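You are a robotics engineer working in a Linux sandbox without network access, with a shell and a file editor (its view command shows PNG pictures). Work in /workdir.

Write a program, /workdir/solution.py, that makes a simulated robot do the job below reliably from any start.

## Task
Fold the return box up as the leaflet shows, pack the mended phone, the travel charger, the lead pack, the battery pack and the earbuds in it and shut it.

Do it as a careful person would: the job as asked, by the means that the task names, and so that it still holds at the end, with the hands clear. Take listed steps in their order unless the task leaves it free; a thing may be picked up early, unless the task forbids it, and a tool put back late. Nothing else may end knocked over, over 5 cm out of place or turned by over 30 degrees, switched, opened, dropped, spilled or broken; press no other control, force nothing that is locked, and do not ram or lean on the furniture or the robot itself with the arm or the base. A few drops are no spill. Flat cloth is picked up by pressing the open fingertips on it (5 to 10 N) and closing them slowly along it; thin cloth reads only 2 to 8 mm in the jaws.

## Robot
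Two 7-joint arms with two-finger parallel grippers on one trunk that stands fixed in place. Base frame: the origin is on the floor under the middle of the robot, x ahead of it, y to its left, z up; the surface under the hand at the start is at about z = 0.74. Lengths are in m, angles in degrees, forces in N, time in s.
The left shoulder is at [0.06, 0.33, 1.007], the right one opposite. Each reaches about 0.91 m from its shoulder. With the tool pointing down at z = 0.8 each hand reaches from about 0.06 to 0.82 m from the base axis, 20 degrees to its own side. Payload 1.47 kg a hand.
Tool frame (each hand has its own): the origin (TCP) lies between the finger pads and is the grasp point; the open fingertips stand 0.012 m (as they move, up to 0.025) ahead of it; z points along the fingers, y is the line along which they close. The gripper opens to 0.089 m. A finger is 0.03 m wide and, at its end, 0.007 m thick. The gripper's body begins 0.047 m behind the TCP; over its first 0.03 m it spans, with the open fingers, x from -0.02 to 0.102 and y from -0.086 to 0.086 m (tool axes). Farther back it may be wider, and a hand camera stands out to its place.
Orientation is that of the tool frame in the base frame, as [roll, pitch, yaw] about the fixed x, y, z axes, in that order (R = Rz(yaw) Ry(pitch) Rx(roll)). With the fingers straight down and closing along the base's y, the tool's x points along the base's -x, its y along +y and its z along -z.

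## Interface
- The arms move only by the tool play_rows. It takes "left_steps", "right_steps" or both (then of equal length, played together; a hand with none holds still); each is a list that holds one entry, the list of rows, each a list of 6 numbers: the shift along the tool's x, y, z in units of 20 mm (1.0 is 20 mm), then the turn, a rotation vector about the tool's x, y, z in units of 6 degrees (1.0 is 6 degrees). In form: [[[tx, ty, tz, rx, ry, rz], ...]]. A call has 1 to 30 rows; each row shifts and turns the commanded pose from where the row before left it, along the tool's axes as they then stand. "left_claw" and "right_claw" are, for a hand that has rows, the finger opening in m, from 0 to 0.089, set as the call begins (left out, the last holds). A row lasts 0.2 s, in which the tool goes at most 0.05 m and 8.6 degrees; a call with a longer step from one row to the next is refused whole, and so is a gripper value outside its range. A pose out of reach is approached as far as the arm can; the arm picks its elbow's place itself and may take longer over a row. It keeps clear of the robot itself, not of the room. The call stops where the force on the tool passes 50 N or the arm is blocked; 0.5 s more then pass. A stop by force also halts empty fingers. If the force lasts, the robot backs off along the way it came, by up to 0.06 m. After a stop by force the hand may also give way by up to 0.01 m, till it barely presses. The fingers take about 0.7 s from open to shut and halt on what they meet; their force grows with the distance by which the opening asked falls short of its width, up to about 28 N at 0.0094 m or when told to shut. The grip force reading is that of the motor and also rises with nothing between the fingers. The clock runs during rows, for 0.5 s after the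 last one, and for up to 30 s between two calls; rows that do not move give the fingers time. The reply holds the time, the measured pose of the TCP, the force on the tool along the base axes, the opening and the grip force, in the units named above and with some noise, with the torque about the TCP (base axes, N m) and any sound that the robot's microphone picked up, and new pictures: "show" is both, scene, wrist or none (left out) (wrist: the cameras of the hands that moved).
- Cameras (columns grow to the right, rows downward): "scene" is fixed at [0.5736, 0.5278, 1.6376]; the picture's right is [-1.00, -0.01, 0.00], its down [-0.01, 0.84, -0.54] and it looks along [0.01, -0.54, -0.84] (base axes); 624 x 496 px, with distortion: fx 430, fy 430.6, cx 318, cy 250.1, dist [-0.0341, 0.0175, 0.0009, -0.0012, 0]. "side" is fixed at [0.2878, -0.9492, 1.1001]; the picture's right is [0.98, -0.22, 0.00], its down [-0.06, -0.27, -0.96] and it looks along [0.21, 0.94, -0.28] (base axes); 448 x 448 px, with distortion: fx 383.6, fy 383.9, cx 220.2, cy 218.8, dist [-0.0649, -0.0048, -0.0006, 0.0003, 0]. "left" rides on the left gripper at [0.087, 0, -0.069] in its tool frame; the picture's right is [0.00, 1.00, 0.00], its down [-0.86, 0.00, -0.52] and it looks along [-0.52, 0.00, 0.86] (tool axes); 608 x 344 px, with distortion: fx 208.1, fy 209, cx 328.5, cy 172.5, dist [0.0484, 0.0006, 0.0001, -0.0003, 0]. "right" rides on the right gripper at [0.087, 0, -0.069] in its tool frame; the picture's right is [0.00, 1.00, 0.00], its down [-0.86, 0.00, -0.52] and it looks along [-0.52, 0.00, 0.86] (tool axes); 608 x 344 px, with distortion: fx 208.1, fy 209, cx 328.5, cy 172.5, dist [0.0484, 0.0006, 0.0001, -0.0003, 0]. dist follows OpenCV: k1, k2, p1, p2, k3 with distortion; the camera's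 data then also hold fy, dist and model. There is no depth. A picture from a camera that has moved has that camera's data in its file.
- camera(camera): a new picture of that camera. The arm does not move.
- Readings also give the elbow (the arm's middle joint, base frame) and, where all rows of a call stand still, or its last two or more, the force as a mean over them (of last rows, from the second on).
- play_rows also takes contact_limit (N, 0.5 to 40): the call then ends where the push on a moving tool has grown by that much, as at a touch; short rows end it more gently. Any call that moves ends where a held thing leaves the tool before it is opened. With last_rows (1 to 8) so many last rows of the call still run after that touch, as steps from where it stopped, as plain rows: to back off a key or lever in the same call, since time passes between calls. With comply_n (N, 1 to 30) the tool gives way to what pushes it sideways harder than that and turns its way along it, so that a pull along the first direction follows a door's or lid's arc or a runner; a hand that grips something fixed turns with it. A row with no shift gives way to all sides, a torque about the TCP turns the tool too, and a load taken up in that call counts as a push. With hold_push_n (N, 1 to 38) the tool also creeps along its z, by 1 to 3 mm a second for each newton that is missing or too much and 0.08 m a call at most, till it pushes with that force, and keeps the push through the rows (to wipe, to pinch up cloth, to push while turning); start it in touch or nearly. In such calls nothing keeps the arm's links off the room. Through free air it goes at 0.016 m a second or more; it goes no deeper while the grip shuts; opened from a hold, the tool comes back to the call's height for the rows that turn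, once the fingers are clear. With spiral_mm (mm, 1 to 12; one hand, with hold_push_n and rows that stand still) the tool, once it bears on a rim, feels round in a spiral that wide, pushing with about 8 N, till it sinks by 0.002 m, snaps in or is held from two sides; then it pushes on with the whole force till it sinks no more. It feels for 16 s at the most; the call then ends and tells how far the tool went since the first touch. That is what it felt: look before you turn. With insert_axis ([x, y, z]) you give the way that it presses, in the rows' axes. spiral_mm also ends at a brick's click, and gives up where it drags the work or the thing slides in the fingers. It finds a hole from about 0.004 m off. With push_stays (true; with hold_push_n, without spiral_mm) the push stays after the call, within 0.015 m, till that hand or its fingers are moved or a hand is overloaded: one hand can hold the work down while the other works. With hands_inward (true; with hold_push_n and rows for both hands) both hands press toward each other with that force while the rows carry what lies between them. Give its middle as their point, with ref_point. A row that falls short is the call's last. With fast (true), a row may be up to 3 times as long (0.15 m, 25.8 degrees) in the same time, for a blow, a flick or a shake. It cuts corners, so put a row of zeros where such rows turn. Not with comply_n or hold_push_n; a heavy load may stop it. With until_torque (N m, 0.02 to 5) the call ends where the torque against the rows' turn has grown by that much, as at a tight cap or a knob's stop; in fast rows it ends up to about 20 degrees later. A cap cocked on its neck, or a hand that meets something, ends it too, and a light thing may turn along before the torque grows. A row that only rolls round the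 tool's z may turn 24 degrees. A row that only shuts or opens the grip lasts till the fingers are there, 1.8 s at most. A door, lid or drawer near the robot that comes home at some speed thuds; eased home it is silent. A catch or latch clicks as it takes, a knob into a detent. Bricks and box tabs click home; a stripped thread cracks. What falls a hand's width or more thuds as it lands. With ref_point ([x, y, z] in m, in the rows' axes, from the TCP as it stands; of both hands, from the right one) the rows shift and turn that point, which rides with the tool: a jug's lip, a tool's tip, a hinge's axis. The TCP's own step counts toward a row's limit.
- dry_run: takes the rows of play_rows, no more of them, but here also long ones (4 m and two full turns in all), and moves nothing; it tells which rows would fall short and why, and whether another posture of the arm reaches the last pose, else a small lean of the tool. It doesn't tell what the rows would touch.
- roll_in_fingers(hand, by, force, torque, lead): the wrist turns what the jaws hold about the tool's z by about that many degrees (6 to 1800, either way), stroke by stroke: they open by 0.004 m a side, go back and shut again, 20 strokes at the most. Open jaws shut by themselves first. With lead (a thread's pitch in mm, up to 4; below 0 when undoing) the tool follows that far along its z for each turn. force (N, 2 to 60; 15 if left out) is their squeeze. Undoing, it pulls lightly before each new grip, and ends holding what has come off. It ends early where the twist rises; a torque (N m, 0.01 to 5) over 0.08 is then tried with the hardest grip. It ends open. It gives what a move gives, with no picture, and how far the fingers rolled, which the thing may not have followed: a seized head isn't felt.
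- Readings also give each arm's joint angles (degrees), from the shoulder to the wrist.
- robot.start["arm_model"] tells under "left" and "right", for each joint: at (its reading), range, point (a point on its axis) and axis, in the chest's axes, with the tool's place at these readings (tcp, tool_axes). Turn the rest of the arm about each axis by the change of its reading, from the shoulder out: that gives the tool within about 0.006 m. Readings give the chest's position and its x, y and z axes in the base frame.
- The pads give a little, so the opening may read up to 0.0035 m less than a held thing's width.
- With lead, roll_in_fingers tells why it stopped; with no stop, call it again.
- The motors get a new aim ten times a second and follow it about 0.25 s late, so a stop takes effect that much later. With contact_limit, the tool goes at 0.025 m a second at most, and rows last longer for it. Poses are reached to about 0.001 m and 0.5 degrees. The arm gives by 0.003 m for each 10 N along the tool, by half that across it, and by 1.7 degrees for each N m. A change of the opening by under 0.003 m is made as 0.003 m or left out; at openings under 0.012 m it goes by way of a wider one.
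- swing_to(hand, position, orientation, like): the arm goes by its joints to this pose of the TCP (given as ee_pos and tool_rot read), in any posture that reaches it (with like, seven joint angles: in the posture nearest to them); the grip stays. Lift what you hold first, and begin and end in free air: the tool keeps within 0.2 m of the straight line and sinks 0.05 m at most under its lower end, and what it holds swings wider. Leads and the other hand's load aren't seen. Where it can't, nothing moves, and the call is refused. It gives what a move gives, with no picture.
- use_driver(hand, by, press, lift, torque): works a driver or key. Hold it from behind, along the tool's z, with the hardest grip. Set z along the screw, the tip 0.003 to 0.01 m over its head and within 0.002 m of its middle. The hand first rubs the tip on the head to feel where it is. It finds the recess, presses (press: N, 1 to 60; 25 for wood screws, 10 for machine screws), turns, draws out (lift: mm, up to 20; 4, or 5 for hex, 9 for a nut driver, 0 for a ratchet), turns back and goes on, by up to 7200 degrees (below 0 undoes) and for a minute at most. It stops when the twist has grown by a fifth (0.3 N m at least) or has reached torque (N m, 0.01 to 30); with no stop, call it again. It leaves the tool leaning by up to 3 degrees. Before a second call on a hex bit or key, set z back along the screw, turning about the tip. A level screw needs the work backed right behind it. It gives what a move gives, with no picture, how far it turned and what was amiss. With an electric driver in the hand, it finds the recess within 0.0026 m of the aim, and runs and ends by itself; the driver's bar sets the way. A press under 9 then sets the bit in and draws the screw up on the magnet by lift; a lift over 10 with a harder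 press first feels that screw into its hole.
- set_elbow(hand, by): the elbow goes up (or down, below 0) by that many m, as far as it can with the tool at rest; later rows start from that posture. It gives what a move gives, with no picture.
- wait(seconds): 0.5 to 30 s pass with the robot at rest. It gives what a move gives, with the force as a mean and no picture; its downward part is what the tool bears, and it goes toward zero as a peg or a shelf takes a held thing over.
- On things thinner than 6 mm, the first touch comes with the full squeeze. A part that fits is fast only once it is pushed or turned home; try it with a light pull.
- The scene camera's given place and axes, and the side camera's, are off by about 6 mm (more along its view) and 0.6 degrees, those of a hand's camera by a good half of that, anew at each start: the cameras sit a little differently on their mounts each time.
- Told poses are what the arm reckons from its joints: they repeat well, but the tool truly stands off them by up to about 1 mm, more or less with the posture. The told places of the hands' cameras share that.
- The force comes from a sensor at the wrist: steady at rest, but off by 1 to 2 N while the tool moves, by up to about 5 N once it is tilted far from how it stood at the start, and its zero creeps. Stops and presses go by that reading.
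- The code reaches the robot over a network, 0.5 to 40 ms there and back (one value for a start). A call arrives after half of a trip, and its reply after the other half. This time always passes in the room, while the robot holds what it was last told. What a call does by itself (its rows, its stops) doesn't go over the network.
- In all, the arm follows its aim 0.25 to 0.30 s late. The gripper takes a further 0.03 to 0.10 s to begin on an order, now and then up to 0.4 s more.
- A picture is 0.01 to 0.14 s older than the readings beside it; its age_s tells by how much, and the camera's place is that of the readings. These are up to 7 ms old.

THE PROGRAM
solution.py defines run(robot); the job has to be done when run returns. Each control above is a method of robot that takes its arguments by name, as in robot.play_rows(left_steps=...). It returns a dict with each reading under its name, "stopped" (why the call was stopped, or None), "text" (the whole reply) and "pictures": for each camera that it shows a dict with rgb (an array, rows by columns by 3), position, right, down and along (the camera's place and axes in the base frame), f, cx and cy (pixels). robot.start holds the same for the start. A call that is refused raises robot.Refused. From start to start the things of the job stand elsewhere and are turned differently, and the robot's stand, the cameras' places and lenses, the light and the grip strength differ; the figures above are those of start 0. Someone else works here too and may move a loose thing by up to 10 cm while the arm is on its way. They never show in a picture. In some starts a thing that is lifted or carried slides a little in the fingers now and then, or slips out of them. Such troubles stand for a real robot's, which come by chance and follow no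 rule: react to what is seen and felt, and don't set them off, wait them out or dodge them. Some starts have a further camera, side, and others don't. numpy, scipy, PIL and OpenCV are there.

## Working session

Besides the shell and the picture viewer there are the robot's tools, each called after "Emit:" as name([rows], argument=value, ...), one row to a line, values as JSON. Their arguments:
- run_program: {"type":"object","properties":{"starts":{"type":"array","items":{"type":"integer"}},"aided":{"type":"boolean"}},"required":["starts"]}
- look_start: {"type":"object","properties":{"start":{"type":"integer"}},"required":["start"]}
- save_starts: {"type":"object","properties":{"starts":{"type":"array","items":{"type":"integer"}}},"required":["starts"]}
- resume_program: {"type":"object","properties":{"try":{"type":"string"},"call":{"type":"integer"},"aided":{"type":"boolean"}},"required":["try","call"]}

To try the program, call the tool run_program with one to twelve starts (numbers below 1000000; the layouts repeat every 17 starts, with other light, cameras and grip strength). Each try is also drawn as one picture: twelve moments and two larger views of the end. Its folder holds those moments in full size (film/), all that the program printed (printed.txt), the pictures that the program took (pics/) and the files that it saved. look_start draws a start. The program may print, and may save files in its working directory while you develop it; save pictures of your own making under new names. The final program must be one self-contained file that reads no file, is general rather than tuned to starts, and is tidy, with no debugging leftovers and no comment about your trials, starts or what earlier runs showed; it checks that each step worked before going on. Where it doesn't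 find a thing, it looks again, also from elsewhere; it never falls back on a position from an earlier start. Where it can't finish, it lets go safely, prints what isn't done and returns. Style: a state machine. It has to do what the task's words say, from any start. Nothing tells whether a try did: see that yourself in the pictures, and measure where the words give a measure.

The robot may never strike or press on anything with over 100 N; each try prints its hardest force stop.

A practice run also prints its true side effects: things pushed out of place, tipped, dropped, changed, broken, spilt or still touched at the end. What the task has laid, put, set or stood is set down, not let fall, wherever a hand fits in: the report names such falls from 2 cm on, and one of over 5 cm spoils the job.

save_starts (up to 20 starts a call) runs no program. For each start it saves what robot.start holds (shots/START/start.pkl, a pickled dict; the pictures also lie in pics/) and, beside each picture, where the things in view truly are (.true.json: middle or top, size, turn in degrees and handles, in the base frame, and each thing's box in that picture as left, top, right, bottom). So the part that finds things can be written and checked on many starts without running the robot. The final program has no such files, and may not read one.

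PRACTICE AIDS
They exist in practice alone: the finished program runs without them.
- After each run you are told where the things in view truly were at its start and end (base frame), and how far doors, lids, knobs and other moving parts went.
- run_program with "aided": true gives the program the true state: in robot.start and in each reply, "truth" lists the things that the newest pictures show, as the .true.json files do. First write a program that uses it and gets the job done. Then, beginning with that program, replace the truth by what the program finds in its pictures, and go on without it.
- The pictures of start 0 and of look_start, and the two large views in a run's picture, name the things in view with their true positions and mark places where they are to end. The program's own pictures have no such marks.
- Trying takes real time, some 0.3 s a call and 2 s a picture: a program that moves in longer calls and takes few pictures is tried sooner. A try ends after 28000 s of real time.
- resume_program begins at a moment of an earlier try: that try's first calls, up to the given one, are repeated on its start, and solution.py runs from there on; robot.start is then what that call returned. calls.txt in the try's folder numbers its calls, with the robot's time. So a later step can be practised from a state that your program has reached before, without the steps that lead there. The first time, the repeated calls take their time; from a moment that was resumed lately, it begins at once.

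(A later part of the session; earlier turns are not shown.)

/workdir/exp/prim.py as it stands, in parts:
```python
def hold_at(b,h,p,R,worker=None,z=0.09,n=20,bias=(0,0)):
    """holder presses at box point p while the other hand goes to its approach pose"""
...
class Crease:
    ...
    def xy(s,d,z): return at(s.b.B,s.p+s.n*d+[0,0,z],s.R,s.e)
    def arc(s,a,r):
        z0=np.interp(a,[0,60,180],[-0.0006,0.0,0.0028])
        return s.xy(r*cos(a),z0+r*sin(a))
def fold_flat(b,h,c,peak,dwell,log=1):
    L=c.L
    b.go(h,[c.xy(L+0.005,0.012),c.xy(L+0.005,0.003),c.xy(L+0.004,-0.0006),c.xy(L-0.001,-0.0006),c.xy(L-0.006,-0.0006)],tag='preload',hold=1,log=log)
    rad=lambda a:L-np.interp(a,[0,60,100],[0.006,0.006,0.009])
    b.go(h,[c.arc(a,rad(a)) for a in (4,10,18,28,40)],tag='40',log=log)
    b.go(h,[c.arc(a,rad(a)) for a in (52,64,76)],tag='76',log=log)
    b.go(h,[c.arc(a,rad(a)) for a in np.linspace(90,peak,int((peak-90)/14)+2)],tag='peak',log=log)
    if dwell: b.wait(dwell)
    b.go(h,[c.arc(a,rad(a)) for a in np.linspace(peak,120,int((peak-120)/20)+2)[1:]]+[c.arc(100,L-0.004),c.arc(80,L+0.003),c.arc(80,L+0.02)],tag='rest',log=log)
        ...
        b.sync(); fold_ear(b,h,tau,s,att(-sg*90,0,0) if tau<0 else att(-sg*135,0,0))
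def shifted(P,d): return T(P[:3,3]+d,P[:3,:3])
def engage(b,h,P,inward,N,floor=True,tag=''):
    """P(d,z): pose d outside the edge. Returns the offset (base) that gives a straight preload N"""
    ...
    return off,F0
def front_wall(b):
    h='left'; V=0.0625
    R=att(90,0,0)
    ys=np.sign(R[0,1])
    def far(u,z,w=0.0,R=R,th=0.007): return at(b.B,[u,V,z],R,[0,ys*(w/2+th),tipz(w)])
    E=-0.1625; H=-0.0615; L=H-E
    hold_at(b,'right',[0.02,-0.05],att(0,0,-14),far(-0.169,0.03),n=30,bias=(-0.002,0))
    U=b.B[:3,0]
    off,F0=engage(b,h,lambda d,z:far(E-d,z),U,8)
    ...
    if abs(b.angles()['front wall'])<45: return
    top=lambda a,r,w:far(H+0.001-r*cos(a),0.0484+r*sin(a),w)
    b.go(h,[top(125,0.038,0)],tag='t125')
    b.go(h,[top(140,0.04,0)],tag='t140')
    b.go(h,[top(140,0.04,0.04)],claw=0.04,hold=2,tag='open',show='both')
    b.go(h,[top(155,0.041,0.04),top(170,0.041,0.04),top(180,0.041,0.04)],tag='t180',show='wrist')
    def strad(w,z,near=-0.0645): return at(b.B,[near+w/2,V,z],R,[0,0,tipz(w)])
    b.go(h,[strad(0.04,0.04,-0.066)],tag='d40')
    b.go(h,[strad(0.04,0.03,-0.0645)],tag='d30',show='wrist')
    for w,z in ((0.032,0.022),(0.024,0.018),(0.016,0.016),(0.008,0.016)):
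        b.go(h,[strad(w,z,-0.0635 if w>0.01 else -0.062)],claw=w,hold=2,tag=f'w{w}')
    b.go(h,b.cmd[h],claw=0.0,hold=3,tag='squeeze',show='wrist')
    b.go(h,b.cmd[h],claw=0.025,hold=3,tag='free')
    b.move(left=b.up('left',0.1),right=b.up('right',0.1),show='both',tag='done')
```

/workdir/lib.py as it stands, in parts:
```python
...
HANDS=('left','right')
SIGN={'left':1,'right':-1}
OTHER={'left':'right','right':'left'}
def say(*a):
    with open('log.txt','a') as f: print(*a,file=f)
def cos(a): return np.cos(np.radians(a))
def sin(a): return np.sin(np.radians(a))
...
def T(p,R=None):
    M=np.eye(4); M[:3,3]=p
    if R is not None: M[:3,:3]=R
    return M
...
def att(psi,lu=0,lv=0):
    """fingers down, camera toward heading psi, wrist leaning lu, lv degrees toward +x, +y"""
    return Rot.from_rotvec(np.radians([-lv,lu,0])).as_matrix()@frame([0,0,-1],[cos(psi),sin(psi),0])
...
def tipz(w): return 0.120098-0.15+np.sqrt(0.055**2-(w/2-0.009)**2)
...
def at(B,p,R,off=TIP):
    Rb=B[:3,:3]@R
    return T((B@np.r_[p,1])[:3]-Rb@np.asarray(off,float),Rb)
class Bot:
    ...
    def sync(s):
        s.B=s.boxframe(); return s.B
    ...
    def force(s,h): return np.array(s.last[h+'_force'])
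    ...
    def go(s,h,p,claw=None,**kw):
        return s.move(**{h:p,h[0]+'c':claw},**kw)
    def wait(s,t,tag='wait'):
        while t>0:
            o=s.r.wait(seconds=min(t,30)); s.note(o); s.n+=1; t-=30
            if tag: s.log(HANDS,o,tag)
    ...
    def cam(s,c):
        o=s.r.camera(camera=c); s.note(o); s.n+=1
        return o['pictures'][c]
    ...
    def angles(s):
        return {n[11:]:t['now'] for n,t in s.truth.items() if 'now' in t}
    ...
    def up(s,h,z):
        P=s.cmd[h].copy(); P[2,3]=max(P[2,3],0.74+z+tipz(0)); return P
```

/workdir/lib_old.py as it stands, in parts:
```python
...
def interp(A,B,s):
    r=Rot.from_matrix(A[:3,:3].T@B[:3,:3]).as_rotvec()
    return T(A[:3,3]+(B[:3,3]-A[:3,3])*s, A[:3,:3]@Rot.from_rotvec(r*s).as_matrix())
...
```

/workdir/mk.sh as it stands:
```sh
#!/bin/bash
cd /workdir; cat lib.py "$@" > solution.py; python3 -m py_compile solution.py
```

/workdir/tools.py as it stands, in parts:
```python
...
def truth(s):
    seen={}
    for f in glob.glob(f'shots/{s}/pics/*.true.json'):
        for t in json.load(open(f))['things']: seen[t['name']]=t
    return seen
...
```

```bash
cd /workdir; cat $(ls -d runs/* | tail -1)/log.txt
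```

```text
#2 82s press R(23,-49,2.5) F(1,1,28) | RBE83 LFE84 RS70 RFE83 box(0,1,-0,t0)
#7 89s e0 L(-169,62,-2.7) F(-6,1,0) | RBE83 LFE84 RS70 RFE83 box(0,-0,-0,t0)
#8 90s e1 L(-169,63,-2.7) F(-7,0,0) | RBE83 LFE84 RS70 RFE83 box(1,-0,-0,t0)
off [ 4.9976  0.3523 -2.5   ]
#9 91s s12 L(-164,64,17.0) F(-10,4,1) | RBE83 LFE84 RS70 RFE83 FW5 WT6 IW5 box(2,-1,-1,t0)
#10 92s s20 L(-157,65,28.1) F(-12,6,2) | RBE83 LFE84 RS70 RFE83 FW6 WT12 IW12 box(4,-1,-1,t0)
#11 93s s26 L(-148,64,36.7) F(-10,6,5) | RBE83 LFE84 RS70 RFE83 FW3 WT26 IW17 box(4,-1,-1,t0)
#12 94s release L(-177,62,19.8) F(0,0,-0) | RBE83 LFE84 RS70 RFE83 WT8 IW3 box(4,-1,-1,t0)
#14 97s e0 L(-170,63,0.7) F(-7,1,1) | RBE83 LFE84 RS70 RFE83 WT5 IW1 box(0,0,-0,t0)
#15 98s e1 L(-170,63,1.0) F(-5,-1,1) | RBE83 LFE84 RS70 RFE83 WT5 IW1 box(0,0,-0,t0)
off [2.2569 1.1053 1.5   ]
#16 99s a12 L(-164,63,21.1) F(-8,1,2) | RBE83 LFE84 RS70 RFE83 FW2 WT16 IW9 box(0,0,-0,t0)
#17 100s a22 L(-154,63,35.4) F(-9,1,3) | RBE83 LFE84 RS70 RFE83 FW3 WT26 IW16 box(0,1,-0,t0)
#18 101s a42 L(-129,63,55.3) F(-4,2,2) | LS68 RBE83 LFE84 RS70 RFE83 FW9 WT50 IW17 box(0,1,-0,t0)
#19 102s a70 L(-97,63,72.5) F(-3,2,1) | LS68 RBE83 LFE84 RS70 RFE83 FW30 WT60 IW16 box(0,1,-0,t0)
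#20 103s a100 L(-55,62,78.7) F(-2,-0,1) | LS68 RBE83 LFE84 RS70 RFE83 FW62 WT60 IW14 box(0,1,-0,t0)
#21 104s t125 L(-45,62,79.8) F(-2,-0,1) | LS68 RBE83 LFE86 RS70 RFE85 FW72 WT55 IW13 box(0,1,-0,t0)
#22 105s t140 L(-36,62,75.4) F(-1,1,3) | LS70 RBE83 LFE96 RS71 RFE94 FW77 WT57 IW13 box(0,1,-0,t0)
#23 106s open L(-56,62,75.2) F(-0,0,2) w40.0 | LS70 RBE83 LFE96 RS71 RFE95 FW78 WT57 IW13 box(0,1,-0,t0)
#24 107s t180 L(-44,62,50.2) F(0,0,5) w40.0 | LS87 RBE83 LFE107 RS87 RFE104 FW82 WT82 IW17 box(0,1,-0,t0)
#25 108s d40 L(-43,62,46.6) F(0,4,16) w42.8 | LS91 RBE83 LFE113 RS90 RFE110 FW91 WT83 IW13 box(0,1,-0,t0)
#26 109s d30 L(-44,62,44.2) F(-11,14,41) w46.8 | LS92 RBE83 LFE113 RS91 RFE110 FW91 WT81 IW19 box(0,1,-0,t0)
#27 109s w0.032 L(-44,61,47.4) F(-6,6,17) w35.3 stops so far: 1, the hardest at 65 N stopped in row 2 (left hand): the force on the tool passed its limit at 65 N (the readings are from after the stop); the commanded | LS91 RBE83 LFE102 RS91 RFE102 FW91 WT85 IW12 box(1,1,-1,t0)
```

```bash
cd /workdir; cat > exp/e9.py <<'E'
def run(robot):
    b=Bot(robot)
    first=b.truth['return box']['yaw']==-69
    for h in HANDS:
        sg=SIGN[h]; o=OTHER[h]
        c=Crease(b,[-0.015,sg*0.1115],sg*90,0.0472)
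        hold_at(b,o,[0.02,-sg*0.062],att(0,0,-sg*12),c.xy(0.053,0.03),n=28,bias=(0,sg*0.002))
        L=c.L; r=L-0.009
        fold_flat(b,h,c,138,0,log=0); b.wait(0.5)
        def again(peak,dwell):
            b.go(h,[c.arc(50,L+0.008),c.arc(55,r)]+[c.arc(a,r) for a in np.linspace(70,peak,int((peak-70)/14)+2)],hold=1,tag=f'peak{peak}')
            if dwell: b.wait(dwell,tag=None)
            b.go(h,[c.arc(a,r) for a in np.linspace(peak,110,4)[1:]]+[c.arc(95,r),c.arc(75,r),c.arc(62,r),c.arc(55,L+0.008)],tag=f'rest after {dwell}')
        if h=='left' and first:
            for d in (3,6,20,30): again(138,d)
            b.wait(10)
        elif h=='left':
            for p in (150,160,170,180): again(p,4)
            b.wait(5)
        else:
            again(150 if first else 165,12)
            b.wait(5)
E
./mk.sh exp/prim.py exp/e9.py
```

```text
(no output)
```

Emit:
run_program(starts=[11,13], aided=true)

```text
start 11: the program ran to its end; ended at 143 s after 33 calls; force stops 0; side effects: px box is still touched; picture: runs/017_start11/film.png
truly, at the start (base frame, m): return box middle [0.382, 0.005, 0.741], turned -69.0 degrees; mended phone middle [0.39, 0.286, 0.748], turned 107.0 degrees; return box inside top [0.383, 0.006, 0.743], turned -69.0 degrees; travel charger middle [0.274, 0.201, 0.751], turned -164.0 degrees; lead pack middle [0.33, -0.325, 0.75], turned -154.0 degrees; battery pack middle [0.458, -0.26, 0.748], turned -18.0 degrees; earbuds middle [0.264, -0.198, 0.751], turned 10.0 degrees; return box left side middle [0.334, 0.132, 0.741], turned to 0.0 degrees (shut 90.0, open 0.0); return box left back ear middle [0.414, 0.162, 0.741], turned to 0.0 degrees (shut 90.0, open 0.0); return box right front ear middle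 [0.347, -0.152, 0.741], turned to -0.0 degrees (shut 90.0, open 0.0); return box leaflet middle [0.615, -0.365, 0.873], turned -92.0 degrees; return box back wall middle [0.461, 0.035, 0.741], turned to -0.0 degrees (shut 90.0, open 0.0); return box right side middle [0.429, -0.121, 0.741], turned to 0.0 degrees (shut 90.0, open 0.0); return box left front ear middle [0.252, 0.101, 0.741], turned to -0.0 degrees (shut 90.0, open 0.0); return box front wall middle [0.302, -0.024, 0.741], turned to -0.0 degrees (shut 90.0, open 0.0); return box left lid wing middle [0.495, 0.181, 0.741], turned to 0.0 degrees (shut 90.0, open 0.0)
truly, at the end (base frame, m): return box middle [0.381, 0.004, 0.741], turned -69.0 degrees; mended phone middle [0.39, 0.286, 0.748], turned 107.0 degrees; return box inside top [0.383, 0.005, 0.743], turned -69.0 degrees; travel charger middle [0.274, 0.201, 0.751], turned -164.0 degrees; lead pack middle [0.33, -0.325, 0.75], turned -154.0 degrees; battery pack middle [0.458, -0.26, 0.748], turned -18.0 degrees; earbuds middle [0.264, -0.198, 0.751], turned 10.0 degrees; return box left side middle [0.34, 0.112, 0.765], turned to 81.7 degrees (shut 90.0, open 0.0); return box right side middle [0.421, -0.101, 0.765], turned to 87.2 degrees (shut 90.0, open 0.0); return box left back ear middle [0.42, 0.142, 0.765], turned to -0.8 degrees (shut 90.0, open 0.0); return box right front ear middle [0.342, -0.138, 0.765], turned to -12.9 degrees (shut 90.0, open 0.0); return box back wall middle [0.461, 0.034, 0.741], turned to 0.2 degrees (shut 90.0, open 0.0); return box right back ear middle [0.502, -0.077, 0.765], turned to -13.0 degrees (shut 90.0, open 0.0); return box left front ear middle [0.259, 0.081, 0.765], turned to -0.8 degrees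 (shut 90.0, open 0.0); return box front wall middle [0.301, -0.026, 0.742], turned to 0.0 degrees (shut 90.0, open 0.0); return box wall top middle [0.276, -0.036, 0.742], turned to -0.0 degrees (shut 90.0, open 0.0)
truly, parts that move: return box left side turns from 90 (shut) to 0 (open) degrees: 0 at the start, 0 to 137.3 on the way, 81.7 at the end; return box left back ear turns from 90 (shut) to 0 (open) degrees: 0 at the start, -5.8 to 0.1 on the way, -0.8 at the end; return box right front ear turns from 90 (shut) to 0 (open) degrees: -0 at the start, -27.9 to -0 on the way, -12.9 at the end; return box back wall turns from 90 (shut) to 0 (open) degrees: -0 at the start, -0 to 0.2 on the way, 0.2 at the end; return box right side turns from 90 (shut) to 0 (open) degrees: 0 at the start, 0 to 146.4 on the way, 87.2 at the end; return box left front ear turns from 90 (shut) to 0 (open) degrees: -0 at the start, -5.8 to -0 on the way, -0.8 at the end; return box front wall turns from 90 (shut) to 0 (open) degrees: -0 at the start, -0 to -0 on the way, 0 at the end; return box left lid wing turns from 90 (shut) to 0 (open) degrees: 0 at the start, 0 to 0 on the way, 0 at the end

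start 13: the program ran to its end; ended at 98 s after 33 calls; force stops 0; side effects: px box is still touched; picture: runs/017_start13/film.png
truly, at the start (base frame, m): return box middle [0.431, 0.002, 0.741], turned -101.0 degrees; mended phone middle [0.443, 0.259, 0.748], turned 40.0 degrees; return box inside top [0.432, 0.002, 0.743], turned -101.0 degrees; travel charger middle [0.646, 0.231, 0.751], turned 168.0 degrees; lead pack middle [0.543, -0.28, 0.75], turned -176.0 degrees; battery pack middle [0.404, -0.321, 0.748], turned -42.0 degrees; earbuds middle [0.478, -0.21, 0.751], turned -35.0 degrees; return box left side middle [0.456, 0.135, 0.741], turned to 0.0 degrees (shut 90.0, open 0.0); return box left front ear middle [0.37, 0.151, 0.741], turned to -0.0 degrees (shut 90.0, open 0.0); return box left back ear middle [0.539, 0.119, 0.741], turned to 0.0 degrees (shut 90.0, open 0.0); return box front wall middle [0.347, 0.018, 0.741], turned to -0.0 degrees (shut 90.0, open 0.0); return box wall top middle [0.32, 0.023, 0.741], turned to -0.0 degrees (shut 90.0, open 0.0); return box back wall middle [0.514, -0.014, 0.741], turned to -0.0 degrees (shut 90.0, open 0.0); return box inner wall middle [0.294, 0.028, 0.741], turned to -0.0 degrees (shut 90.0, open 0.0); return box left lid wing middle [0.619, 0.093, 0.741], turned to 0.0 degrees (shut 90.0, open 0.0); return box right side middle [0.406, -0.131, 0.741], turned to 0.0 degrees (shut 90.0, open 0.0)
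truly, at the end (base frame, m): return box middle [0.432, 0.002, 0.741], turned -101.0 degrees; mended phone middle [0.443, 0.259, 0.748], turned 40.0 degrees; return box inside top [0.434, 0.002, 0.743], turned -101.0 degrees; travel charger middle [0.646, 0.231, 0.751], turned 168.0 degrees; lead pack middle [0.543, -0.28, 0.75], turned -176.0 degrees; battery pack middle [0.404, -0.321, 0.748], turned -42.0 degrees; earbuds middle [0.478, -0.21, 0.751], turned -35.0 degrees; return box left side middle [0.453, 0.109, 0.765], turned to 96.4 degrees (shut 90.0, open 0.0); return box right side middle [0.412, -0.105, 0.765], turned to 95.2 degrees (shut 90.0, open 0.0); return box left back ear middle [0.532, 0.112, 0.767], turned to -44.8 degrees (shut 90.0, open 0.0); return box right front ear middle [0.33, -0.11, 0.767], turned to -42.8 degrees (shut 90.0, open 0.0); return box back wall middle [0.516, -0.014, 0.741], turned to 0.2 degrees (shut 90.0, open 0.0); return box right back ear middle [0.484, -0.138, 0.766], turned to -42.8 degrees (shut 90.0, open 0.0); return box left front ear middle [0.379, 0.144, 0.767], turned to -44.7 degrees (shut 90.0, open 0.0); return box front wall middle [0.349, 0.018, 0.742], turned to -0.0 degrees (shut 90.0, open 0.0); return box wall top middle [0.322, 0.023, 0.742], turned to -0.0 degrees (shut 90.0, open 0.0)
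truly, parts that move: return box left side turns from 90 (shut) to 0 (open) degrees: 0 at the start, 0 to 161.6 on the way, 96.4 at the end; return box left front ear turns from 90 (shut) to 0 (open) degrees: -0 at the start, -78.9 to -0 on the way, -44.7 at the end; return box left back ear turns from 90 (shut) to 0 (open) degrees: 0 at the start, -78.9 to 0.1 on the way, -44.8 at the end; return box front wall turns from 90 (shut) to 0 (open) degrees: -0 at the start, -0 to -0 on the way, -0 at the end; return box wall top turns from 90 (shut) to 0 (open) degrees: -0 at the start, -0 to -0 on the way, -0 at the end; return box back wall turns from 90 (shut) to 0 (open) degrees: -0 at the start, -0 to 0.2 on the way, 0.2 at the end; return box inner wall turns from 90 (shut) to 0 (open) degrees: -0 at the start, -0 to -0 on the way, -0 at the end; return box left lid wing turns from 90 (shut) to 0 (open) degrees: 0 at the start, 0 to 0 on the way, 0 at the end
```

```bash
cd /workdir; for d in $(ls -d runs/* | tail -2); do cat $d/log.txt; done
```

```text
#2 8s press R(21,-62,2.5) F(-4,-2,27) |  box(1,1,-0,t0)
#8 17s wait L(-15,139,66.8) F(0,-0,-0) R(20,-63,2.5) F(-4,-4,29) | LS68 LBE-1 LFE-1 box(-0,-1,-0,t0)
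#9 19s peak138 L(-15,99,28.1) F(-1,4,3) | LS136 LBE-3 LFE-3 box(-0,-1,-0,t0)
#11 25s rest after 3 L(-15,158,45.0) F(1,-0,-0) | LS78 LBE-1 LFE-1 box(-0,-1,-0,t0)
#12 27s peak138 L(-15,99,28.1) F(0,5,2) | LS137 LBE-4 LFE-4 box(-0,-1,-0,t0)
#14 35s rest after 6 L(-15,158,45.2) F(0,-0,-0) | LS81 LBE-1 LFE-1 box(-0,-1,-0,t0)
#15 38s peak138 L(-14,99,28.2) F(1,5,3) | LS137 LBE-4 LFE-4 box(-0,-1,-0,t0)
#17 60s rest after 20 L(-14,157,45.3) F(0,-0,-0) | LS82 LBE-1 LFE-1 box(-0,-1,-0,t0)
#18 62s peak138 L(-14,99,28.1) F(1,5,3) | LS137 LBE-4 LFE-4 box(-0,-1,-0,t0)
#20 95s rest after 30 L(-15,158,45.0) F(0,0,-0) | LS82 LBE-1 LFE-1 box(-0,-1,-0,t0)
#21 105s wait L(-15,158,44.7) F(0,0,-0) R(20,-63,2.6) F(-3,-4,28) | LS82 LBE-1 LFE-1 box(-0,-1,-0,t0)
#23 112s press L(22,61,2.5) F(-2,6,28) | LS82 LBE-1 LFE-1 box(-3,-1,-0,t0)
#29 120s wait L(24,62,2.5) F(-2,6,28) R(-15,-138,66.6) F(-1,-0,-0) | LS82 LBE-1 RFE-1 RS68 LFE-1 RBE-1 box(0,-0,-0,t0)
#30 123s peak150 R(-15,-96,24.8) F(-4,-8,10) | LS82 LBE-1 RFE-17 RS143 LFE-1 RBE-17 box(0,-0,-0,t0)
#32 137s rest after 12 R(-16,-157,44.7) F(-1,0,-0) | LS82 LBE-1 RFE-13 RS87 LFE-1 RBE-13 box(0,-0,-0,t0)
#33 143s wait L(25,61,2.5) F(-2,6,28) R(-15,-158,45.0) F(-1,-0,-0) | LS82 LBE-1 RFE-13 RS87 LFE-1 RBE-13 box(0,-0,-0,t0)
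#2 9s press R(21,-61,2.4) F(-3,-5,28) |  box(1,1,-0,t0)
#8 17s wait L(-14,138,67.0) F(0,0,0) R(20,-62,2.4) F(-3,-5,28) | LS68 LFE-1 LBE-1 box(0,0,-0,t0)
#9 20s peak150 L(-14,97,25.2) F(-3,9,9) | LS143 LFE-16 LBE-16 box(0,0,-0,t0)
#11 26s rest after 4 L(-15,158,45.5) F(-0,0,0) | LS84 LFE-10 LBE-10 box(0,0,-0,t0)
#12 29s peak160 L(-14,94,21.8) F(-6,10,16) | LS149 LFE-34 LBE-34 box(0,0,-0,t0)
#14 36s rest after 4 L(-15,158,45.0) F(0,0,0) | LS92 LFE-33 LBE-33 box(0,0,-0,t0)
#15 39s peak170 L(-14,90,15.3) F(-5,7,15) | LS160 LFE-77 LBE-77 box(0,0,-0,t0)
#17 45s rest after 4 L(-15,157,45.3) F(0,-0,0) | LS95 LFE-43 LBE-43 box(1,0,-0,t0)
#18 48s peak180 L(-14,90,14.4) F(-10,9,26) | LS162 LFE-79 LBE-79 box(1,0,-0,t0)
#20 55s rest after 4 L(-14,157,45.8) F(-0,0,0) | LS96 LFE-45 LBE-45 box(1,0,-0,t0)
#21 60s wait L(-14,157,45.8) F(0,0,0) R(21,-62,2.4) F(-1,-4,28) | LS96 LFE-45 LBE-45 box(1,0,-0,t0)
#23 66s press L(23,61,2.5) F(-4,4,29) | LS96 LFE-45 LBE-45 box(0,-2,-0,t0)
#29 75s wait L(23,63,2.5) F(-4,5,29) R(-15,-138,66.6) F(0,-0,0) | LS96 LFE-45 LBE-45 RS68 RBE-1 RFE-1 box(-0,1,-0,t0)
#30 78s peak165 R(-15,-93,20.1) F(-6,-15,22) | LS96 LFE-45 LBE-45 RS151 RBE-41 RFE-41 box(-0,1,-0,t0)
#32 92s rest after 12 R(-15,-158,44.6) F(0,-0,-0) | LS96 LFE-45 LBE-45 RS95 RBE-43 RFE-43 box(-0,1,-0,t0)
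#33 98s wait L(23,63,2.2) F(-3,4,28) R(-15,-158,44.6) F(0,-0,-0) | LS96 LFE-45 LBE-45 RS95 RBE-43 RFE-43 box(-0,1,-0,t0)
```

```bash
cd /workdir; python3 - <<'E'
s=open('exp/prim.py').read()
i=s.index("def fold_flat("); j=s.index("def shifted(")
s=s[:i]+'''def fold_flat(b,h,c,peak,dwell,log=1,N=8):
    L=c.L
    off,F0=engage(b,h,lambda d,z:c.xy(L+d,z),-b.B[:3,:3]@c.n,N)
    def P(a,r=None):
        k=np.interp(a,[0,60,100],[1,1,0])
        return shifted(c.arc(a,L-(1-k)*0.009 if r is None else r),off*k)
    b.go(h,[P(a) for a in (4,10,18,28,40)],tag='40',log=log)
    b.go(h,[P(a) for a in (52,64,76)],tag='76',log=log)
    b.go(h,[P(a) for a in np.r_[np.linspace(90,peak-14,int((peak-104)/14)+2),peak-7,peak]],hold=1,tag='peak',log=log)
    if dwell: b.wait(dwell)
    b.go(h,[P(a) for a in np.linspace(peak,120,int((peak-120)/20)+2)[1:]]+[P(105),P(85,L-0.004),P(72,L+0.003),P(72,L+0.02)],tag='rest',log=log)
def ear_pose(b,sg,tau,s,e,R):
    a=np.array([0,sg*cos(s),sin(s)]); m=np.array([0,-sg*sin(s),cos(s)]); U=np.array([tau,0,0.])
    d=U*cos(e)+m*sin(e); o=U*sin(e)-m*cos(e)
    H=np.array([tau*0.058,sg*0.1115,0.0014])
    pts=np.array([[x,y*t,-z] for x in(-0.015,0.015) for y in(-1,1) for t,z in((0.007,0),(0.011,0.035))])@R.T
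    return at(b.B,H+a*0.009+d*0.036+o*(0.0014-(pts@o).min()),R)
def fold_ear(b,h,tau,s,R,peak=142,dwell=4):
    sg=SIGN[h]; P=lambda e:ear_pose(b,sg,tau,s,e,R)
    S=P(-55); S2=S.copy(); S2[2,3]=0.74+0.075+tipz(0)
    b.go(h,[b.up(h,0.075),S2,shifted(S,[0,0,0.012]),S],log=0)
    b.go(h,[P(e) for e in np.linspace(-35,peak,12)],hold=int(dwell*5),tag='ear')
    E=P(peak-45); E2=E.copy(); E2[2,3]=0.74+0.075+tipz(0)
    b.go(h,[P(peak-15),P(peak-30),E,E2],tag='ear rest')
def side_and_ears(b,h):
    sg=SIGN[h]; o=OTHER[h]
    c=Crease(b,[-0.015,sg*0.1115],sg*90,0.0472)
    hold_at(b,o,[0.02,-sg*0.062],att(0,0,-sg*12),c.xy(0.053,0.03),n=28,bias=(0,sg*0.002))
    fold_flat(b,h,c,160,6)
    for tau in (-1,1):
        b.sync(); fold_ear(b,h,tau,89,att(-sg*90,0,-sg*4) if tau<0 else att(-sg*135,0,-sg*4))
'''+s[j:]
s=s.replace("z0=np.interp(a,[0,60,180],[-0.0006,0.0,0.0028])","z0=np.interp(a,[0,60,180],[0.0,0.0,0.0028])")
s=s.replace("    for w,z in ((0.032,0.022)","    if b.angles()['inner wall']<30: return\n    for w,z in ((0.032,0.022)")
s=s.replace("    b.go(h,[strad(0.04,0.03,-0.0645)]","    if b.force(h)[2]>15: return\n    b.go(h,[strad(0.04,0.03,-0.0645)]")
open('exp/prim.py','w').write(s)
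E
cat > exp/e6.py <<'E'
def run(robot):
    b=Bot(robot)
    for h in HANDS:
        side_and_ears(b,h)
    b.cam('scene'); say('call',b.n)
    front_wall(b)
E
./mk.sh exp/prim.py exp/e6.py
```

```text
(no output)
```

Emit:
run_program(starts=[11], aided=true)

```text
start 11: the program crashed; ended at 137 s after 68 calls; force stops 0; side effects: px box is still touched; px box inner is still touched; picture: runs/018_start11/film.png
truly, at the start (base frame, m): return box middle [0.382, 0.005, 0.741], turned -69.0 degrees; mended phone middle [0.39, 0.286, 0.748], turned 107.0 degrees; return box inside top [0.383, 0.006, 0.743], turned -69.0 degrees; travel charger middle [0.274, 0.201, 0.751], turned -164.0 degrees; lead pack middle [0.33, -0.325, 0.75], turned -154.0 degrees; battery pack middle [0.458, -0.26, 0.748], turned -18.0 degrees; earbuds middle [0.264, -0.198, 0.751], turned 10.0 degrees; return box left side middle [0.334, 0.132, 0.741], turned to 0.0 degrees (shut 90.0, open 0.0); return box left back ear middle [0.414, 0.162, 0.741], turned to 0.0 degrees (shut 90.0, open 0.0); return box right front ear middle [0.347, -0.152, 0.741], turned to -0.0 degrees (shut 90.0, open 0.0); return box leaflet middle [0.615, -0.365, 0.873], turned -92.0 degrees; return box back wall middle [0.461, 0.035, 0.741], turned to -0.0 degrees (shut 90.0, open 0.0); return box right side middle [0.429, -0.121, 0.741], turned to 0.0 degrees (shut 90.0, open 0.0); return box left front ear middle [0.252, 0.101, 0.741], turned to -0.0 degrees (shut 90.0, open 0.0); return box front wall middle [0.302, -0.024, 0.741], turned to -0.0 degrees (shut 90.0, open 0.0); return box left lid wing middle [0.495, 0.181, 0.741], turned to 0.0 degrees (shut 90.0, open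 0.0)
truly, at the end (base frame, m): return box middle [0.384, 0.006, 0.741], turned -71.0 degrees; mended phone middle [0.39, 0.286, 0.748], turned 107.0 degrees; return box inside top [0.386, 0.007, 0.743], turned -71.0 degrees; travel charger middle [0.274, 0.201, 0.751], turned -164.0 degrees; lead pack middle [0.33, -0.325, 0.75], turned -154.0 degrees; battery pack middle [0.458, -0.26, 0.748], turned -18.0 degrees; earbuds middle [0.264, -0.198, 0.751], turned 10.0 degrees; return box wall top middle [0.343, -0.008, 0.785], turned to 93.0 degrees (shut 90.0, open 0.0); return box inner wall middle [0.364, 0.0, 0.771], turned to 11.7 degrees (shut 90.0, open 0.0); return box front wall middle [0.333, -0.011, 0.764], turned to 108.1 degrees (shut 90.0, open 0.0); return box right side middle [0.428, -0.121, 0.744], turned to 7.4 degrees (shut 90.0, open 0.0); return box back wall middle [0.465, 0.034, 0.741], turned to 0.1 degrees (shut 90.0, open 0.0); return box left front ear middle [0.258, 0.106, 0.742], turned to -0.0 degrees (shut 90.0, open 0.0); return box left side middle [0.341, 0.134, 0.742], turned to 0.2 degrees (shut 90.0, open 0.0); return box right back ear middle [0.508, -0.094, 0.744], turned to 0.1 degrees (shut 90.0, open 0.0); return box right front ear middle [0.345, -0.149, 0.745], turned to -0.0 degrees (shut 90.0, open 0.0)
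truly, parts that move: return box left side turns from 90 (shut) to 0 (open) degrees: 0 at the start, 0 to 0.2 on the way, 0.2 at the end; return box left back ear turns from 90 (shut) to 0 (open) degrees: 0 at the start, 0 to 0.2 on the way, 0.2 at the end; return box right front ear turns from 90 (shut) to 0 (open) degrees: -0 at the start, -0 to -0 on the way, -0 at the end; return box back wall turns from 90 (shut) to 0 (open) degrees: -0 at the start, -0 to 0.2 on the way, 0.1 at the end; return box right side turns from 90 (shut) to 0 (open) degrees: 0 at the start, 0 to 7.4 on the way, 7.4 at the end; return box left front ear turns from 90 (shut) to 0 (open) degrees: -0 at the start, -0 to -0 on the way, -0 at the end; return box front wall turns from 90 (shut) to 0 (open) degrees: -0 at the start, -0.1 to 108.1 on the way, 108.1 at the end; return box left lid wing turns from 90 (shut) to 0 (open) degrees: 0 at the start, 0 to 0 on the way, -0 at the end
Traceback (most recent call last):
  File "solution.py", line 241, in run
    front_wall(b)
    ~~~~~~~~~~^^^
  File "solution.py", line 229, in front_wall
    b.go(h,[strad(0.04,0.03,-0.0645)],tag='d30',show='wrist')
    ~~~~^^^^^^^^^^^^^^^^^^^^^^^^^^^^^^^^^^^^^^^^^^^^^^^^^^^^^
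  File "solution.py", line 105, in go
    return s.move(**{h:p,h[0]+'c':claw},**kw)
           ~~~~~~^^^^^^^^^^^^^^^^^^^^^^^^^^^^
  File "solution.py", line 100, in move
    if 'contact_limit' not in kw: s.log(way,o,tag); raise RuntimeError('stop')
                                                    ^^^^^^^^^^^^^^^^^^^^^^^^^^
RuntimeError: stop
```

```bash
cd /workdir; for d in $(ls -d runs/* | tail -1); do cat $d/log.txt; done
```

```text
#2 8s press R(21,-62,2.5) F(-4,-2,27) |  box(1,1,-0,t0)
#5 12s e0 L(-15,174,-0.4) F(1,11,8) |  box(0,-0,-0,t0)
#6 13s e1 L(-15,174,-0.4) F(-1,6,6) |  box(0,-0,-0,t0)
#7 14s e2 L(-15,174,-0.4) F(3,7,2) |  box(0,-0,-0,t0)
#8 16s e3 L(-15,174,-0.3) F(-1,8,5) |  box(0,-0,-0,t0)
off [ 0.9916 -3.8803 -0.3788]
#9 17s 40 L(-14,159,30.0) F(0,0,-0) |  box(0,-0,-0,t0)
#10 18s 76 L(-14,135,42.9) F(0,-0,-0) |  box(0,-0,-0,t0)
#11 21s peak L(-14,90,15.4) F(0,-0,-0) |  box(0,-0,-0,t0)
#12 27s wait L(-14,90,15.5) F(0,-0,-0) R(20,-62,2.5) F(-4,-2,27) |  box(0,-0,-0,t0)
#13 29s rest L(-14,145,64.1) F(0,-0,-0) |  box(0,-0,-0,t0)
#16 38s ear L(-40,76,11.4) F(0,-0,-0) |  box(0,-0,-0,t0)
#17 41s ear rest L(-65,74,75.2) F(0,-0,-0) |  box(0,-0,-0,t0)
#20 51s ear L(39,80,11.3) F(0,-0,0) |  box(0,-0,-0,t0)
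#21 52s ear rest L(74,73,75.5) F(-0,0,-0) |  box(0,-0,-0,t0)
#23 60s press L(22,61,2.5) F(-1,7,27) |  box(-2,-0,-1,t0)
#26 64s e0 R(-15,-174,-0.2) F(-1,-9,3) |  box(0,0,-0,t0)
off [-0.      4.     -0.4697]
#27 66s 40 R(-15,-159,29.4) F(-0,0,-0) | RS7 box(0,0,-0,t0)
#28 67s 76 R(-15,-134,42.5) F(-0,-0,-0) | RS7 box(0,0,-0,t0)
#29 69s peak R(-15,-91,15.4) F(-0,-0,-0) | RS7 box(0,0,-0,t0)
#30 76s wait L(23,62,2.5) F(-1,7,27) R(-15,-91,15.3) F(-0,-0,-0) | RS7 box(0,0,-0,t0)
#31 78s rest R(-16,-144,64.0) F(-0,-1,-0) | RS7 box(0,0,-0,t0)
#34 87s ear R(-40,-76,10.9) F(-1,-0,-0) | RS7 box(-0,-1,-0,t0)
#35 88s ear rest R(-67,-75,74.8) F(-0,-0,-0) | RS7 box(-0,-1,-0,t0)
#38 98s ear R(37,-80,10.6) F(-0,0,-1) | RS7 box(1,-0,-0,t0)
#39 100s ear rest R(72,-74,74.6) F(-1,0,-0) | RS7 box(1,-0,-0,t0)
call 40
#42 108s press R(22,-50,2.7) F(-1,-1,29) | RS7 box(1,2,1,t0)
#47 114s e0 L(-169,62,-2.4) F(-7,2,3) | RS7 box(0,-0,-1,t0)
#48 115s e1 L(-168,63,-2.3) F(-6,-0,-0) | RS7 box(0,-0,-1,t0)
#49 116s e2 L(-168,63,-2.4) F(-9,1,1) | RS7 box(0,-0,-1,t0)
off [ 5.5686  0.7424 -2.5   ]
#50 118s s12 L(-164,64,16.4) F(-11,4,1) | RS7 FW5 WT6 IW5 box(2,-1,-1,t0)
#51 119s s20 L(-156,65,29.0) F(-13,6,3) | RS7 FW6 WT14 IW13 box(3,-1,-2,t0)
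#52 120s s26 L(-148,65,36.3) F(-10,5,4) | RS7 FW2 WT28 IW18 box(3,-1,-2,t0)
#53 120s release L(-176,63,19.9) F(0,0,-0) | RS7 WT9 IW4 box(3,-1,-2,t0)
#55 123s e0 L(-170,62,0.9) F(-9,3,1) | RS7 WT5 IW1 box(0,-0,-0,t0)
#56 124s e1 L(-170,63,1.5) F(-4,-1,1) | RS7 WT6 IW1 box(0,-0,-0,t0)
#57 126s e2 L(-170,63,1.8) F(-6,-1,1) | RS7 WT6 IW1 box(0,-0,-0,t0)
off [1.8757 1.1758 1.5   ]
#58 127s a12 L(-163,63,21.6) F(-8,1,2) | RS7 FW2 WT18 IW10 box(0,-0,-0,t0)
#59 128s a22 L(-153,63,35.4) F(-9,1,3) | RS7 FW3 WT27 IW16 box(0,-0,-0,t0)
#60 129s a42 L(-129,63,54.8) F(-4,1,2) | RS7 FW9 WT50 IW18 box(0,-0,-0,t0)
#61 130s a70 L(-96,63,72.8) F(-3,0,-0) | RS7 FW31 WT61 IW15 box(0,-0,-0,t0)
#62 131s a100 L(-54,63,79.1) F(-2,0,1) | RS7 FW63 WT59 IW14 box(0,-0,-0,t0)
#63 132s t125 L(-46,62,79.7) F(-1,2,1) | RS7 FW71 WT55 IW13 box(0,-0,-0,t0)
#64 132s t140 L(-36,62,74.7) F(-0,1,3) | RS7 FW77 WT58 IW13 box(0,-0,-0,t0)
#65 134s open L(-55,62,75.2) F(0,0,3) w40.0 | RS7 FW80 WT56 IW13 box(0,-0,-0,t0)
#66 135s t180 L(-46,62,49.4) F(-0,-0,5) w40.0 | RS7 FW81 WT86 IW15 box(0,-0,-0,t0)
#67 136s d40 L(-45,62,45.0) F(0,1,10) w42.5 | RS7 FW93 WT86 IW12 box(0,-0,-0,t0)
#68 137s d30 L(-43,62,32.9) F(1,0,4) w40.3 stopped in row 1 (left hand): the held thing left the tool; the commanded pose is now the measured one | RS7 FW108 WT93 IW12 box(0,-0,-0,t0)
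```

```bash
cd /workdir; python3 - <<'E'
s=open('exp/prim.py').read()
i=s.index("def fold_flat("); j=s.index("    b.go(h,[P(a) for a in np.r_[np.linspace(90")
s=s[:i]+'''def fold_flat(b,h,c,peak,dwell,log=1,N=12):
    L=c.L
    for attempt in range(3):
        off,F0=engage(b,h,lambda d,z:c.xy(L+d,z),-b.B[:3,:3]@c.n,N,floor=attempt==0)
        def P(a,r=None):
            k=np.interp(a,[0,60,100],[1,1,0])
            return shifted(c.arc(a,L-(1-k)*0.009 if r is None else r),off*k)
        b.go(h,[P(a) for a in (3,8,15,24,34,45)],tag='45',log=log)
        b.go(h,[P(a) for a in (56,68,80)],tag='80',hold=2,log=log)
        if np.linalg.norm(b.force(h)-F0)>1.2: break
        b.go(h,[c.xy(0.01,L+0.012),c.xy(L+0.008,L+0.012)],log=0); N+=2
    else: raise RuntimeError('no lift')
'''+s[j:]
i=s.index("    off-=0;"); j=s.index("def front_wall(b)")
s=s[:i]+'''    off+=inward*N/1700
    b.go(h,[shifted(P(0.001,0),[0,0,off[2]]),shifted(P(0,0),off)],hold=2,tag=tag+'e0')
    for k in range(3):
        F=b.force(h)-F0
        err=(F+inward*N)*[1,1,0]
        if np.linalg.norm(err)<2 and F[2]<3: break
        off+=err/2200; off[2]+=max(0,F[2]-1.5)/4000
        b.go(h,shifted(P(0,0),off),hold=2,tag=tag+'e%d'%(k+1))
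    say('off',b.B[:3,:3].T@off*1000)
    return off,F0
'''+s[j:]
open('exp/prim.py','w').write(s)
s=open('lib.py').read()
s=s.replace("if 'contact_limit' not in kw: s.log","if 'contact_limit' not in kw and 'held thing' not in o['text']: s.log")
open('lib.py','w').write(s)
E
./mk.sh exp/prim.py exp/e6.py
```

```text
(no output)
```

Emit:
run_program(starts=[11], aided=true)

```text
start 11: the program ran to its end; ended at 131 s after 62 calls; force stops 0; side effects: px box is still touched; px box front is still touched; px box roll is still touched; px box inner is still touched; px box right side is still touched; picture: runs/019_start11/film.png
truly, at the start (base frame, m): return box middle [0.382, 0.005, 0.741], turned -69.0 degrees; mended phone middle [0.39, 0.286, 0.748], turned 107.0 degrees; return box inside top [0.383, 0.006, 0.743], turned -69.0 degrees; travel charger middle [0.274, 0.201, 0.751], turned -164.0 degrees; lead pack middle [0.33, -0.325, 0.75], turned -154.0 degrees; battery pack middle [0.458, -0.26, 0.748], turned -18.0 degrees; earbuds middle [0.264, -0.198, 0.751], turned 10.0 degrees; return box left side middle [0.334, 0.132, 0.741], turned to 0.0 degrees (shut 90.0, open 0.0); return box left back ear middle [0.414, 0.162, 0.741], turned to 0.0 degrees (shut 90.0, open 0.0); return box right front ear middle [0.347, -0.152, 0.741], turned to -0.0 degrees (shut 90.0, open 0.0); return box leaflet middle [0.615, -0.365, 0.873], turned -92.0 degrees; return box back wall middle [0.461, 0.035, 0.741], turned to -0.0 degrees (shut 90.0, open 0.0); return box right side middle [0.429, -0.121, 0.741], turned to 0.0 degrees (shut 90.0, open 0.0); return box left front ear middle [0.252, 0.101, 0.741], turned to -0.0 degrees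 (shut 90.0, open 0.0); return box front wall middle [0.302, -0.024, 0.741], turned to -0.0 degrees (shut 90.0, open 0.0); return box left lid wing middle [0.495, 0.181, 0.741], turned to 0.0 degrees (shut 90.0, open 0.0)
truly, at the end (base frame, m): return box middle [0.4, 0.006, 0.741], turned -73.0 degrees; mended phone middle [0.39, 0.286, 0.748], turned 107.0 degrees; return box inside top [0.402, 0.007, 0.743], turned -73.0 degrees; travel charger middle [0.274, 0.201, 0.751], turned -164.0 degrees; lead pack middle [0.33, -0.325, 0.75], turned -154.0 degrees; battery pack middle [0.458, -0.26, 0.748], turned -18.0 degrees; earbuds middle [0.264, -0.198, 0.751], turned 10.0 degrees; return box left front ear middle [0.321, 0.068, 0.765], turned to 90.1 degrees (shut 90.0, open 0.0); return box right back ear middle [0.485, -0.058, 0.765], turned to 80.4 degrees (shut 90.0, open 0.0); return box right side middle [0.432, -0.101, 0.765], turned to 89.5 degrees (shut 90.0, open 0.0); return box wall top middle [0.345, -0.011, 0.788], turned to 91.1 degrees (shut 90.0, open 0.0); return box inner wall middle [0.369, -0.003, 0.781], turned to 15.6 degrees (shut 90.0, open 0.0); return box front wall middle [0.341, -0.012, 0.765], turned to 90.6 degrees (shut 90.0, open 0.0); return box left side middle [0.368, 0.113, 0.765], turned to 89.3 degrees (shut 90.0, open 0.0); return box back wall middle [0.482, 0.031, 0.741], turned to 0.2 degrees (shut 90.0, open 0.0); return box right front ear middle [0.369, -0.089, 0.765], turned to 92.3 degrees (shut 90.0, open 0.0)
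truly, parts that move: return box left side turns from 90 (shut) to 0 (open) degrees: 0 at the start, 0 to 157.8 on the way, 89.3 at the end; return box left back ear turns from 90 (shut) to 0 (open) degrees: 0 at the start, -69.1 to 144.3 on the way, 82.8 at the end; return box right front ear turns from 90 (shut) to 0 (open) degrees: -0 at the start, -69.1 to 134.8 on the way, 92.3 at the end; return box back wall turns from 90 (shut) to 0 (open) degrees: -0 at the start, -0 to 0.2 on the way, 0.2 at the end; return box right side turns from 90 (shut) to 0 (open) degrees: 0 at the start, 0 to 157.9 on the way, 89.5 at the end; return box left front ear turns from 90 (shut) to 0 (open) degrees: -0 at the start, -69.1 to 127.7 on the way, 90.1 at the end; return box front wall turns from 90 (shut) to 0 (open) degrees: -0 at the start, -0.1 to 90.6 on the way, 90.6 at the end; return box left lid wing turns from 90 (shut) to 0 (open) degrees: 0 at the start, 0 to 0 on the way, 0 at the end
```

```bash
cd /workdir; for d in $(ls -d runs/* | tail -1); do cat $d/log.txt; done
```

```text
#2 8s press R(21,-62,2.5) F(-4,-2,27) |  box(1,1,-0,t0)
#5 12s e0 L(-15,174,-0.3) F(3,17,10) |  box(0,-0,-0,t0)
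#6 13s e1 L(-15,174,-0.1) F(1,8,-0) |  box(0,-0,-0,t0)
#7 14s e2 L(-15,173,-0.2) F(2,12,2) |  box(0,-0,-0,t0)
off [ 1.5134 -6.6689  1.7962]
#8 16s 45 L(-15,158,35.0) F(-3,11,7) | LS48 box(0,-0,-0,t0)
#9 18s 80 L(-15,129,47.6) F(-4,3,12) | LS88 box(0,-0,-0,t0)
#10 20s peak L(-15,95,20.7) F(-2,15,18) | LS150 LBE-37 LFE-37 box(0,-0,-0,t0)
#11 27s wait L(-14,92,16.4) F(-1,7,6) R(20,-63,2.6) F(-4,-4,29) | LS158 LBE-69 LFE-69 box(0,-0,-0,t0)
#12 28s rest L(-14,143,64.9) F(0,0,-0) | LS92 LBE-38 LFE-38 box(0,-0,-0,t0)
#15 38s ear L(-41,76,11.4) F(-1,-0,-0) | LS89 LFE128 RBE1 WT1 box(13,-11,-3,t0)
#16 39s ear rest L(-67,74,75.1) F(0,-0,-0) | LS89 LFE73 RBE1 WT1 box(12,-11,-3,t0)
#19 49s ear L(37,80,10.8) F(1,-1,0) | LS87 LBE144 LFE73 RBE1 box(0,1,-0,t0)
#20 51s ear rest L(73,74,75.6) F(0,-0,-0) | LS86 LBE83 RBE1 WT1 box(0,1,-0,t0)
#22 58s press L(22,61,2.4) F(-3,6,28) | LS86 LBE83 LFE73 RBE1 WT1 box(-4,2,-0,t0)
#25 62s e0 R(-16,-174,0.0) F(-0,-13,2) | LS86 LBE83 LFE73 RBE1 WT1 box(0,-0,-0,t0)
off [-0.      7.0588 -0.2273]
#26 64s 45 R(-15,-156,33.7) F(-1,-6,2) | LS86 LBE83 RS54 LFE73 RBE1 WT1 box(0,-0,-0,t0)
#27 65s 80 R(-15,-130,41.7) F(0,-2,0) | LS86 LBE83 RS87 LFE73 RBE1 WT1 box(0,-0,-0,t0)
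#28 68s peak R(-15,-94,21.7) F(-9,-12,18) | LS86 LBE83 RFE-33 RS149 LFE73 RBE-33 WT1 box(0,-0,-0,t0)
#29 74s wait L(26,58,2.4) F(-2,6,27) R(-15,-92,16.9) F(-2,-6,6) | LS86 LBE83 RFE-69 RS158 LFE73 RBE-69 WT1 box(0,-0,-0,t0)
#30 77s rest R(-14,-142,64.1) F(-0,-0,-0) | LS86 LBE83 RFE-37 RS92 LFE73 RBE-37 WT1 box(0,-0,-0,t0)
#33 86s ear R(-40,-76,11.0) F(-1,0,0) | LS86 LBE83 RFE135 RS90 LFE73 WT1 box(7,3,1,t0)
#34 89s ear rest R(-67,-73,74.7) F(-1,-0,-0) | LS86 LBE83 RFE77 RS87 LFE73 WT1 box(7,3,1,t0)
#37 99s ear R(37,-79,10.3) F(-0,0,-0) | LS86 LBE83 RFE77 RS86 LFE73 RBE140 box(-1,-1,-0,t0)
#38 100s ear rest R(73,-73,75.4) F(-0,-0,-0) | LS86 LBE83 RS86 LFE73 RBE80 box(-1,-1,-0,t0)
call 39
#41 108s press R(22,-50,2.7) F(-2,-0,30) | LBE83 RFE77 RS86 LFE73 RBE80 WT1 box(-4,0,-0,t0)
#44 112s e0 L(-168,63,-0.3) F(-8,0,1) | LBE83 RFE77 RS86 LFE73 RBE80 WT1 box(1,-0,-0,t0)
off [ 4.7059  0.     -0.4394]
#45 113s s12 L(-163,65,18.6) F(-10,2,1) | LBE83 RFE77 RS86 LFE73 FW6 RBE80 WT6 IW5 box(2,0,-1,t0)
#46 114s s20 L(-157,66,29.7) F(-12,6,2) | LBE83 RFE77 RS86 LFE73 FW7 RBE80 WT11 IW11 box(4,-0,-1,t0)
#47 115s s26 L(-149,65,38.3) F(-11,5,4) | LBE83 RFE77 RS86 LFE73 FW4 RBE80 WT23 IW16 box(4,-0,-2,t0)
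#48 116s release L(-177,63,19.6) F(0,0,-0) | LBE83 RFE77 RS86 LFE73 RBE80 WT6 IW1 box(4,-0,-2,t0)
#50 119s e0 L(-169,63,0.9) F(-10,1,2) | LBE83 RFE77 RS86 LFE73 RBE80 WT5 IW1 box(1,-0,0,t0)
#51 120s e1 L(-169,63,1.1) F(-6,-0,1) | LBE83 RFE77 RS86 LFE73 RBE80 WT5 IW1 box(1,-0,0,t0)
off [1.6438 0.5343 1.575 ]
#52 121s a12 L(-164,63,21.2) F(-9,-0,2) | LBE83 RFE77 RS86 LFE73 FW3 RBE80 WT14 IW8 box(1,-0,0,t0)
#53 122s a22 L(-154,64,35.8) F(-10,1,4) | LBE83 RFE77 RS86 LFE73 FW4 RBE80 WT24 IW16 box(1,-0,0,t0)
#54 123s a42 L(-129,64,55.0) F(-5,2,2) | LBE83 RFE77 RS86 LFE73 FW9 RBE80 WT50 IW16 box(1,-0,0,t0)
#55 124s a70 L(-96,63,72.7) F(-3,1,1) | LS83 RFE77 RS85 LFE74 FW30 RBE80 WT60 IW15 box(1,-0,0,t0)
#56 125s a100 L(-55,63,79.2) F(-2,1,1) | LS78 RFE83 RS81 LFE82 FW61 RBE80 WT60 IW13 box(1,-0,0,t0)
#57 126s t125 L(-46,62,79.9) F(-2,1,1) | LS78 RFE85 RS81 LFE84 FW70 RBE80 WT57 IW12 box(1,-0,0,t0)
#58 127s t140 L(-36,62,75.5) F(-1,0,2) | LS78 RFE87 RS81 LFE86 FW76 RBE80 WT59 IW12 box(1,-0,0,t0)
#59 128s open L(-56,62,75.4) F(-1,-1,3) w40.0 | LS79 RFE87 RS81 LFE86 FW77 RBE80 WT58 IW12 box(1,-0,0,t0)
#60 129s t180 L(-45,61,50.4) F(1,1,4) w40.3 | LS88 RFE89 RS88 LFE89 FW81 RBE80 WT84 IW16 box(1,-0,0,t0)
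#61 130s d40 L(-45,61,47.5) F(-1,5,14) w41.8 | LS89 RFE90 RS89 LFE89 FW86 RBE80 WT88 IW12 box(1,-0,0,t0)
#62 131s d30 L(-47,61,41.2) F(-13,8,25) w46.8 | LS89 RFE92 RS90 LFE90 FW91 RBE80 WT91 IW16 box(1,-0,0,t0)
```

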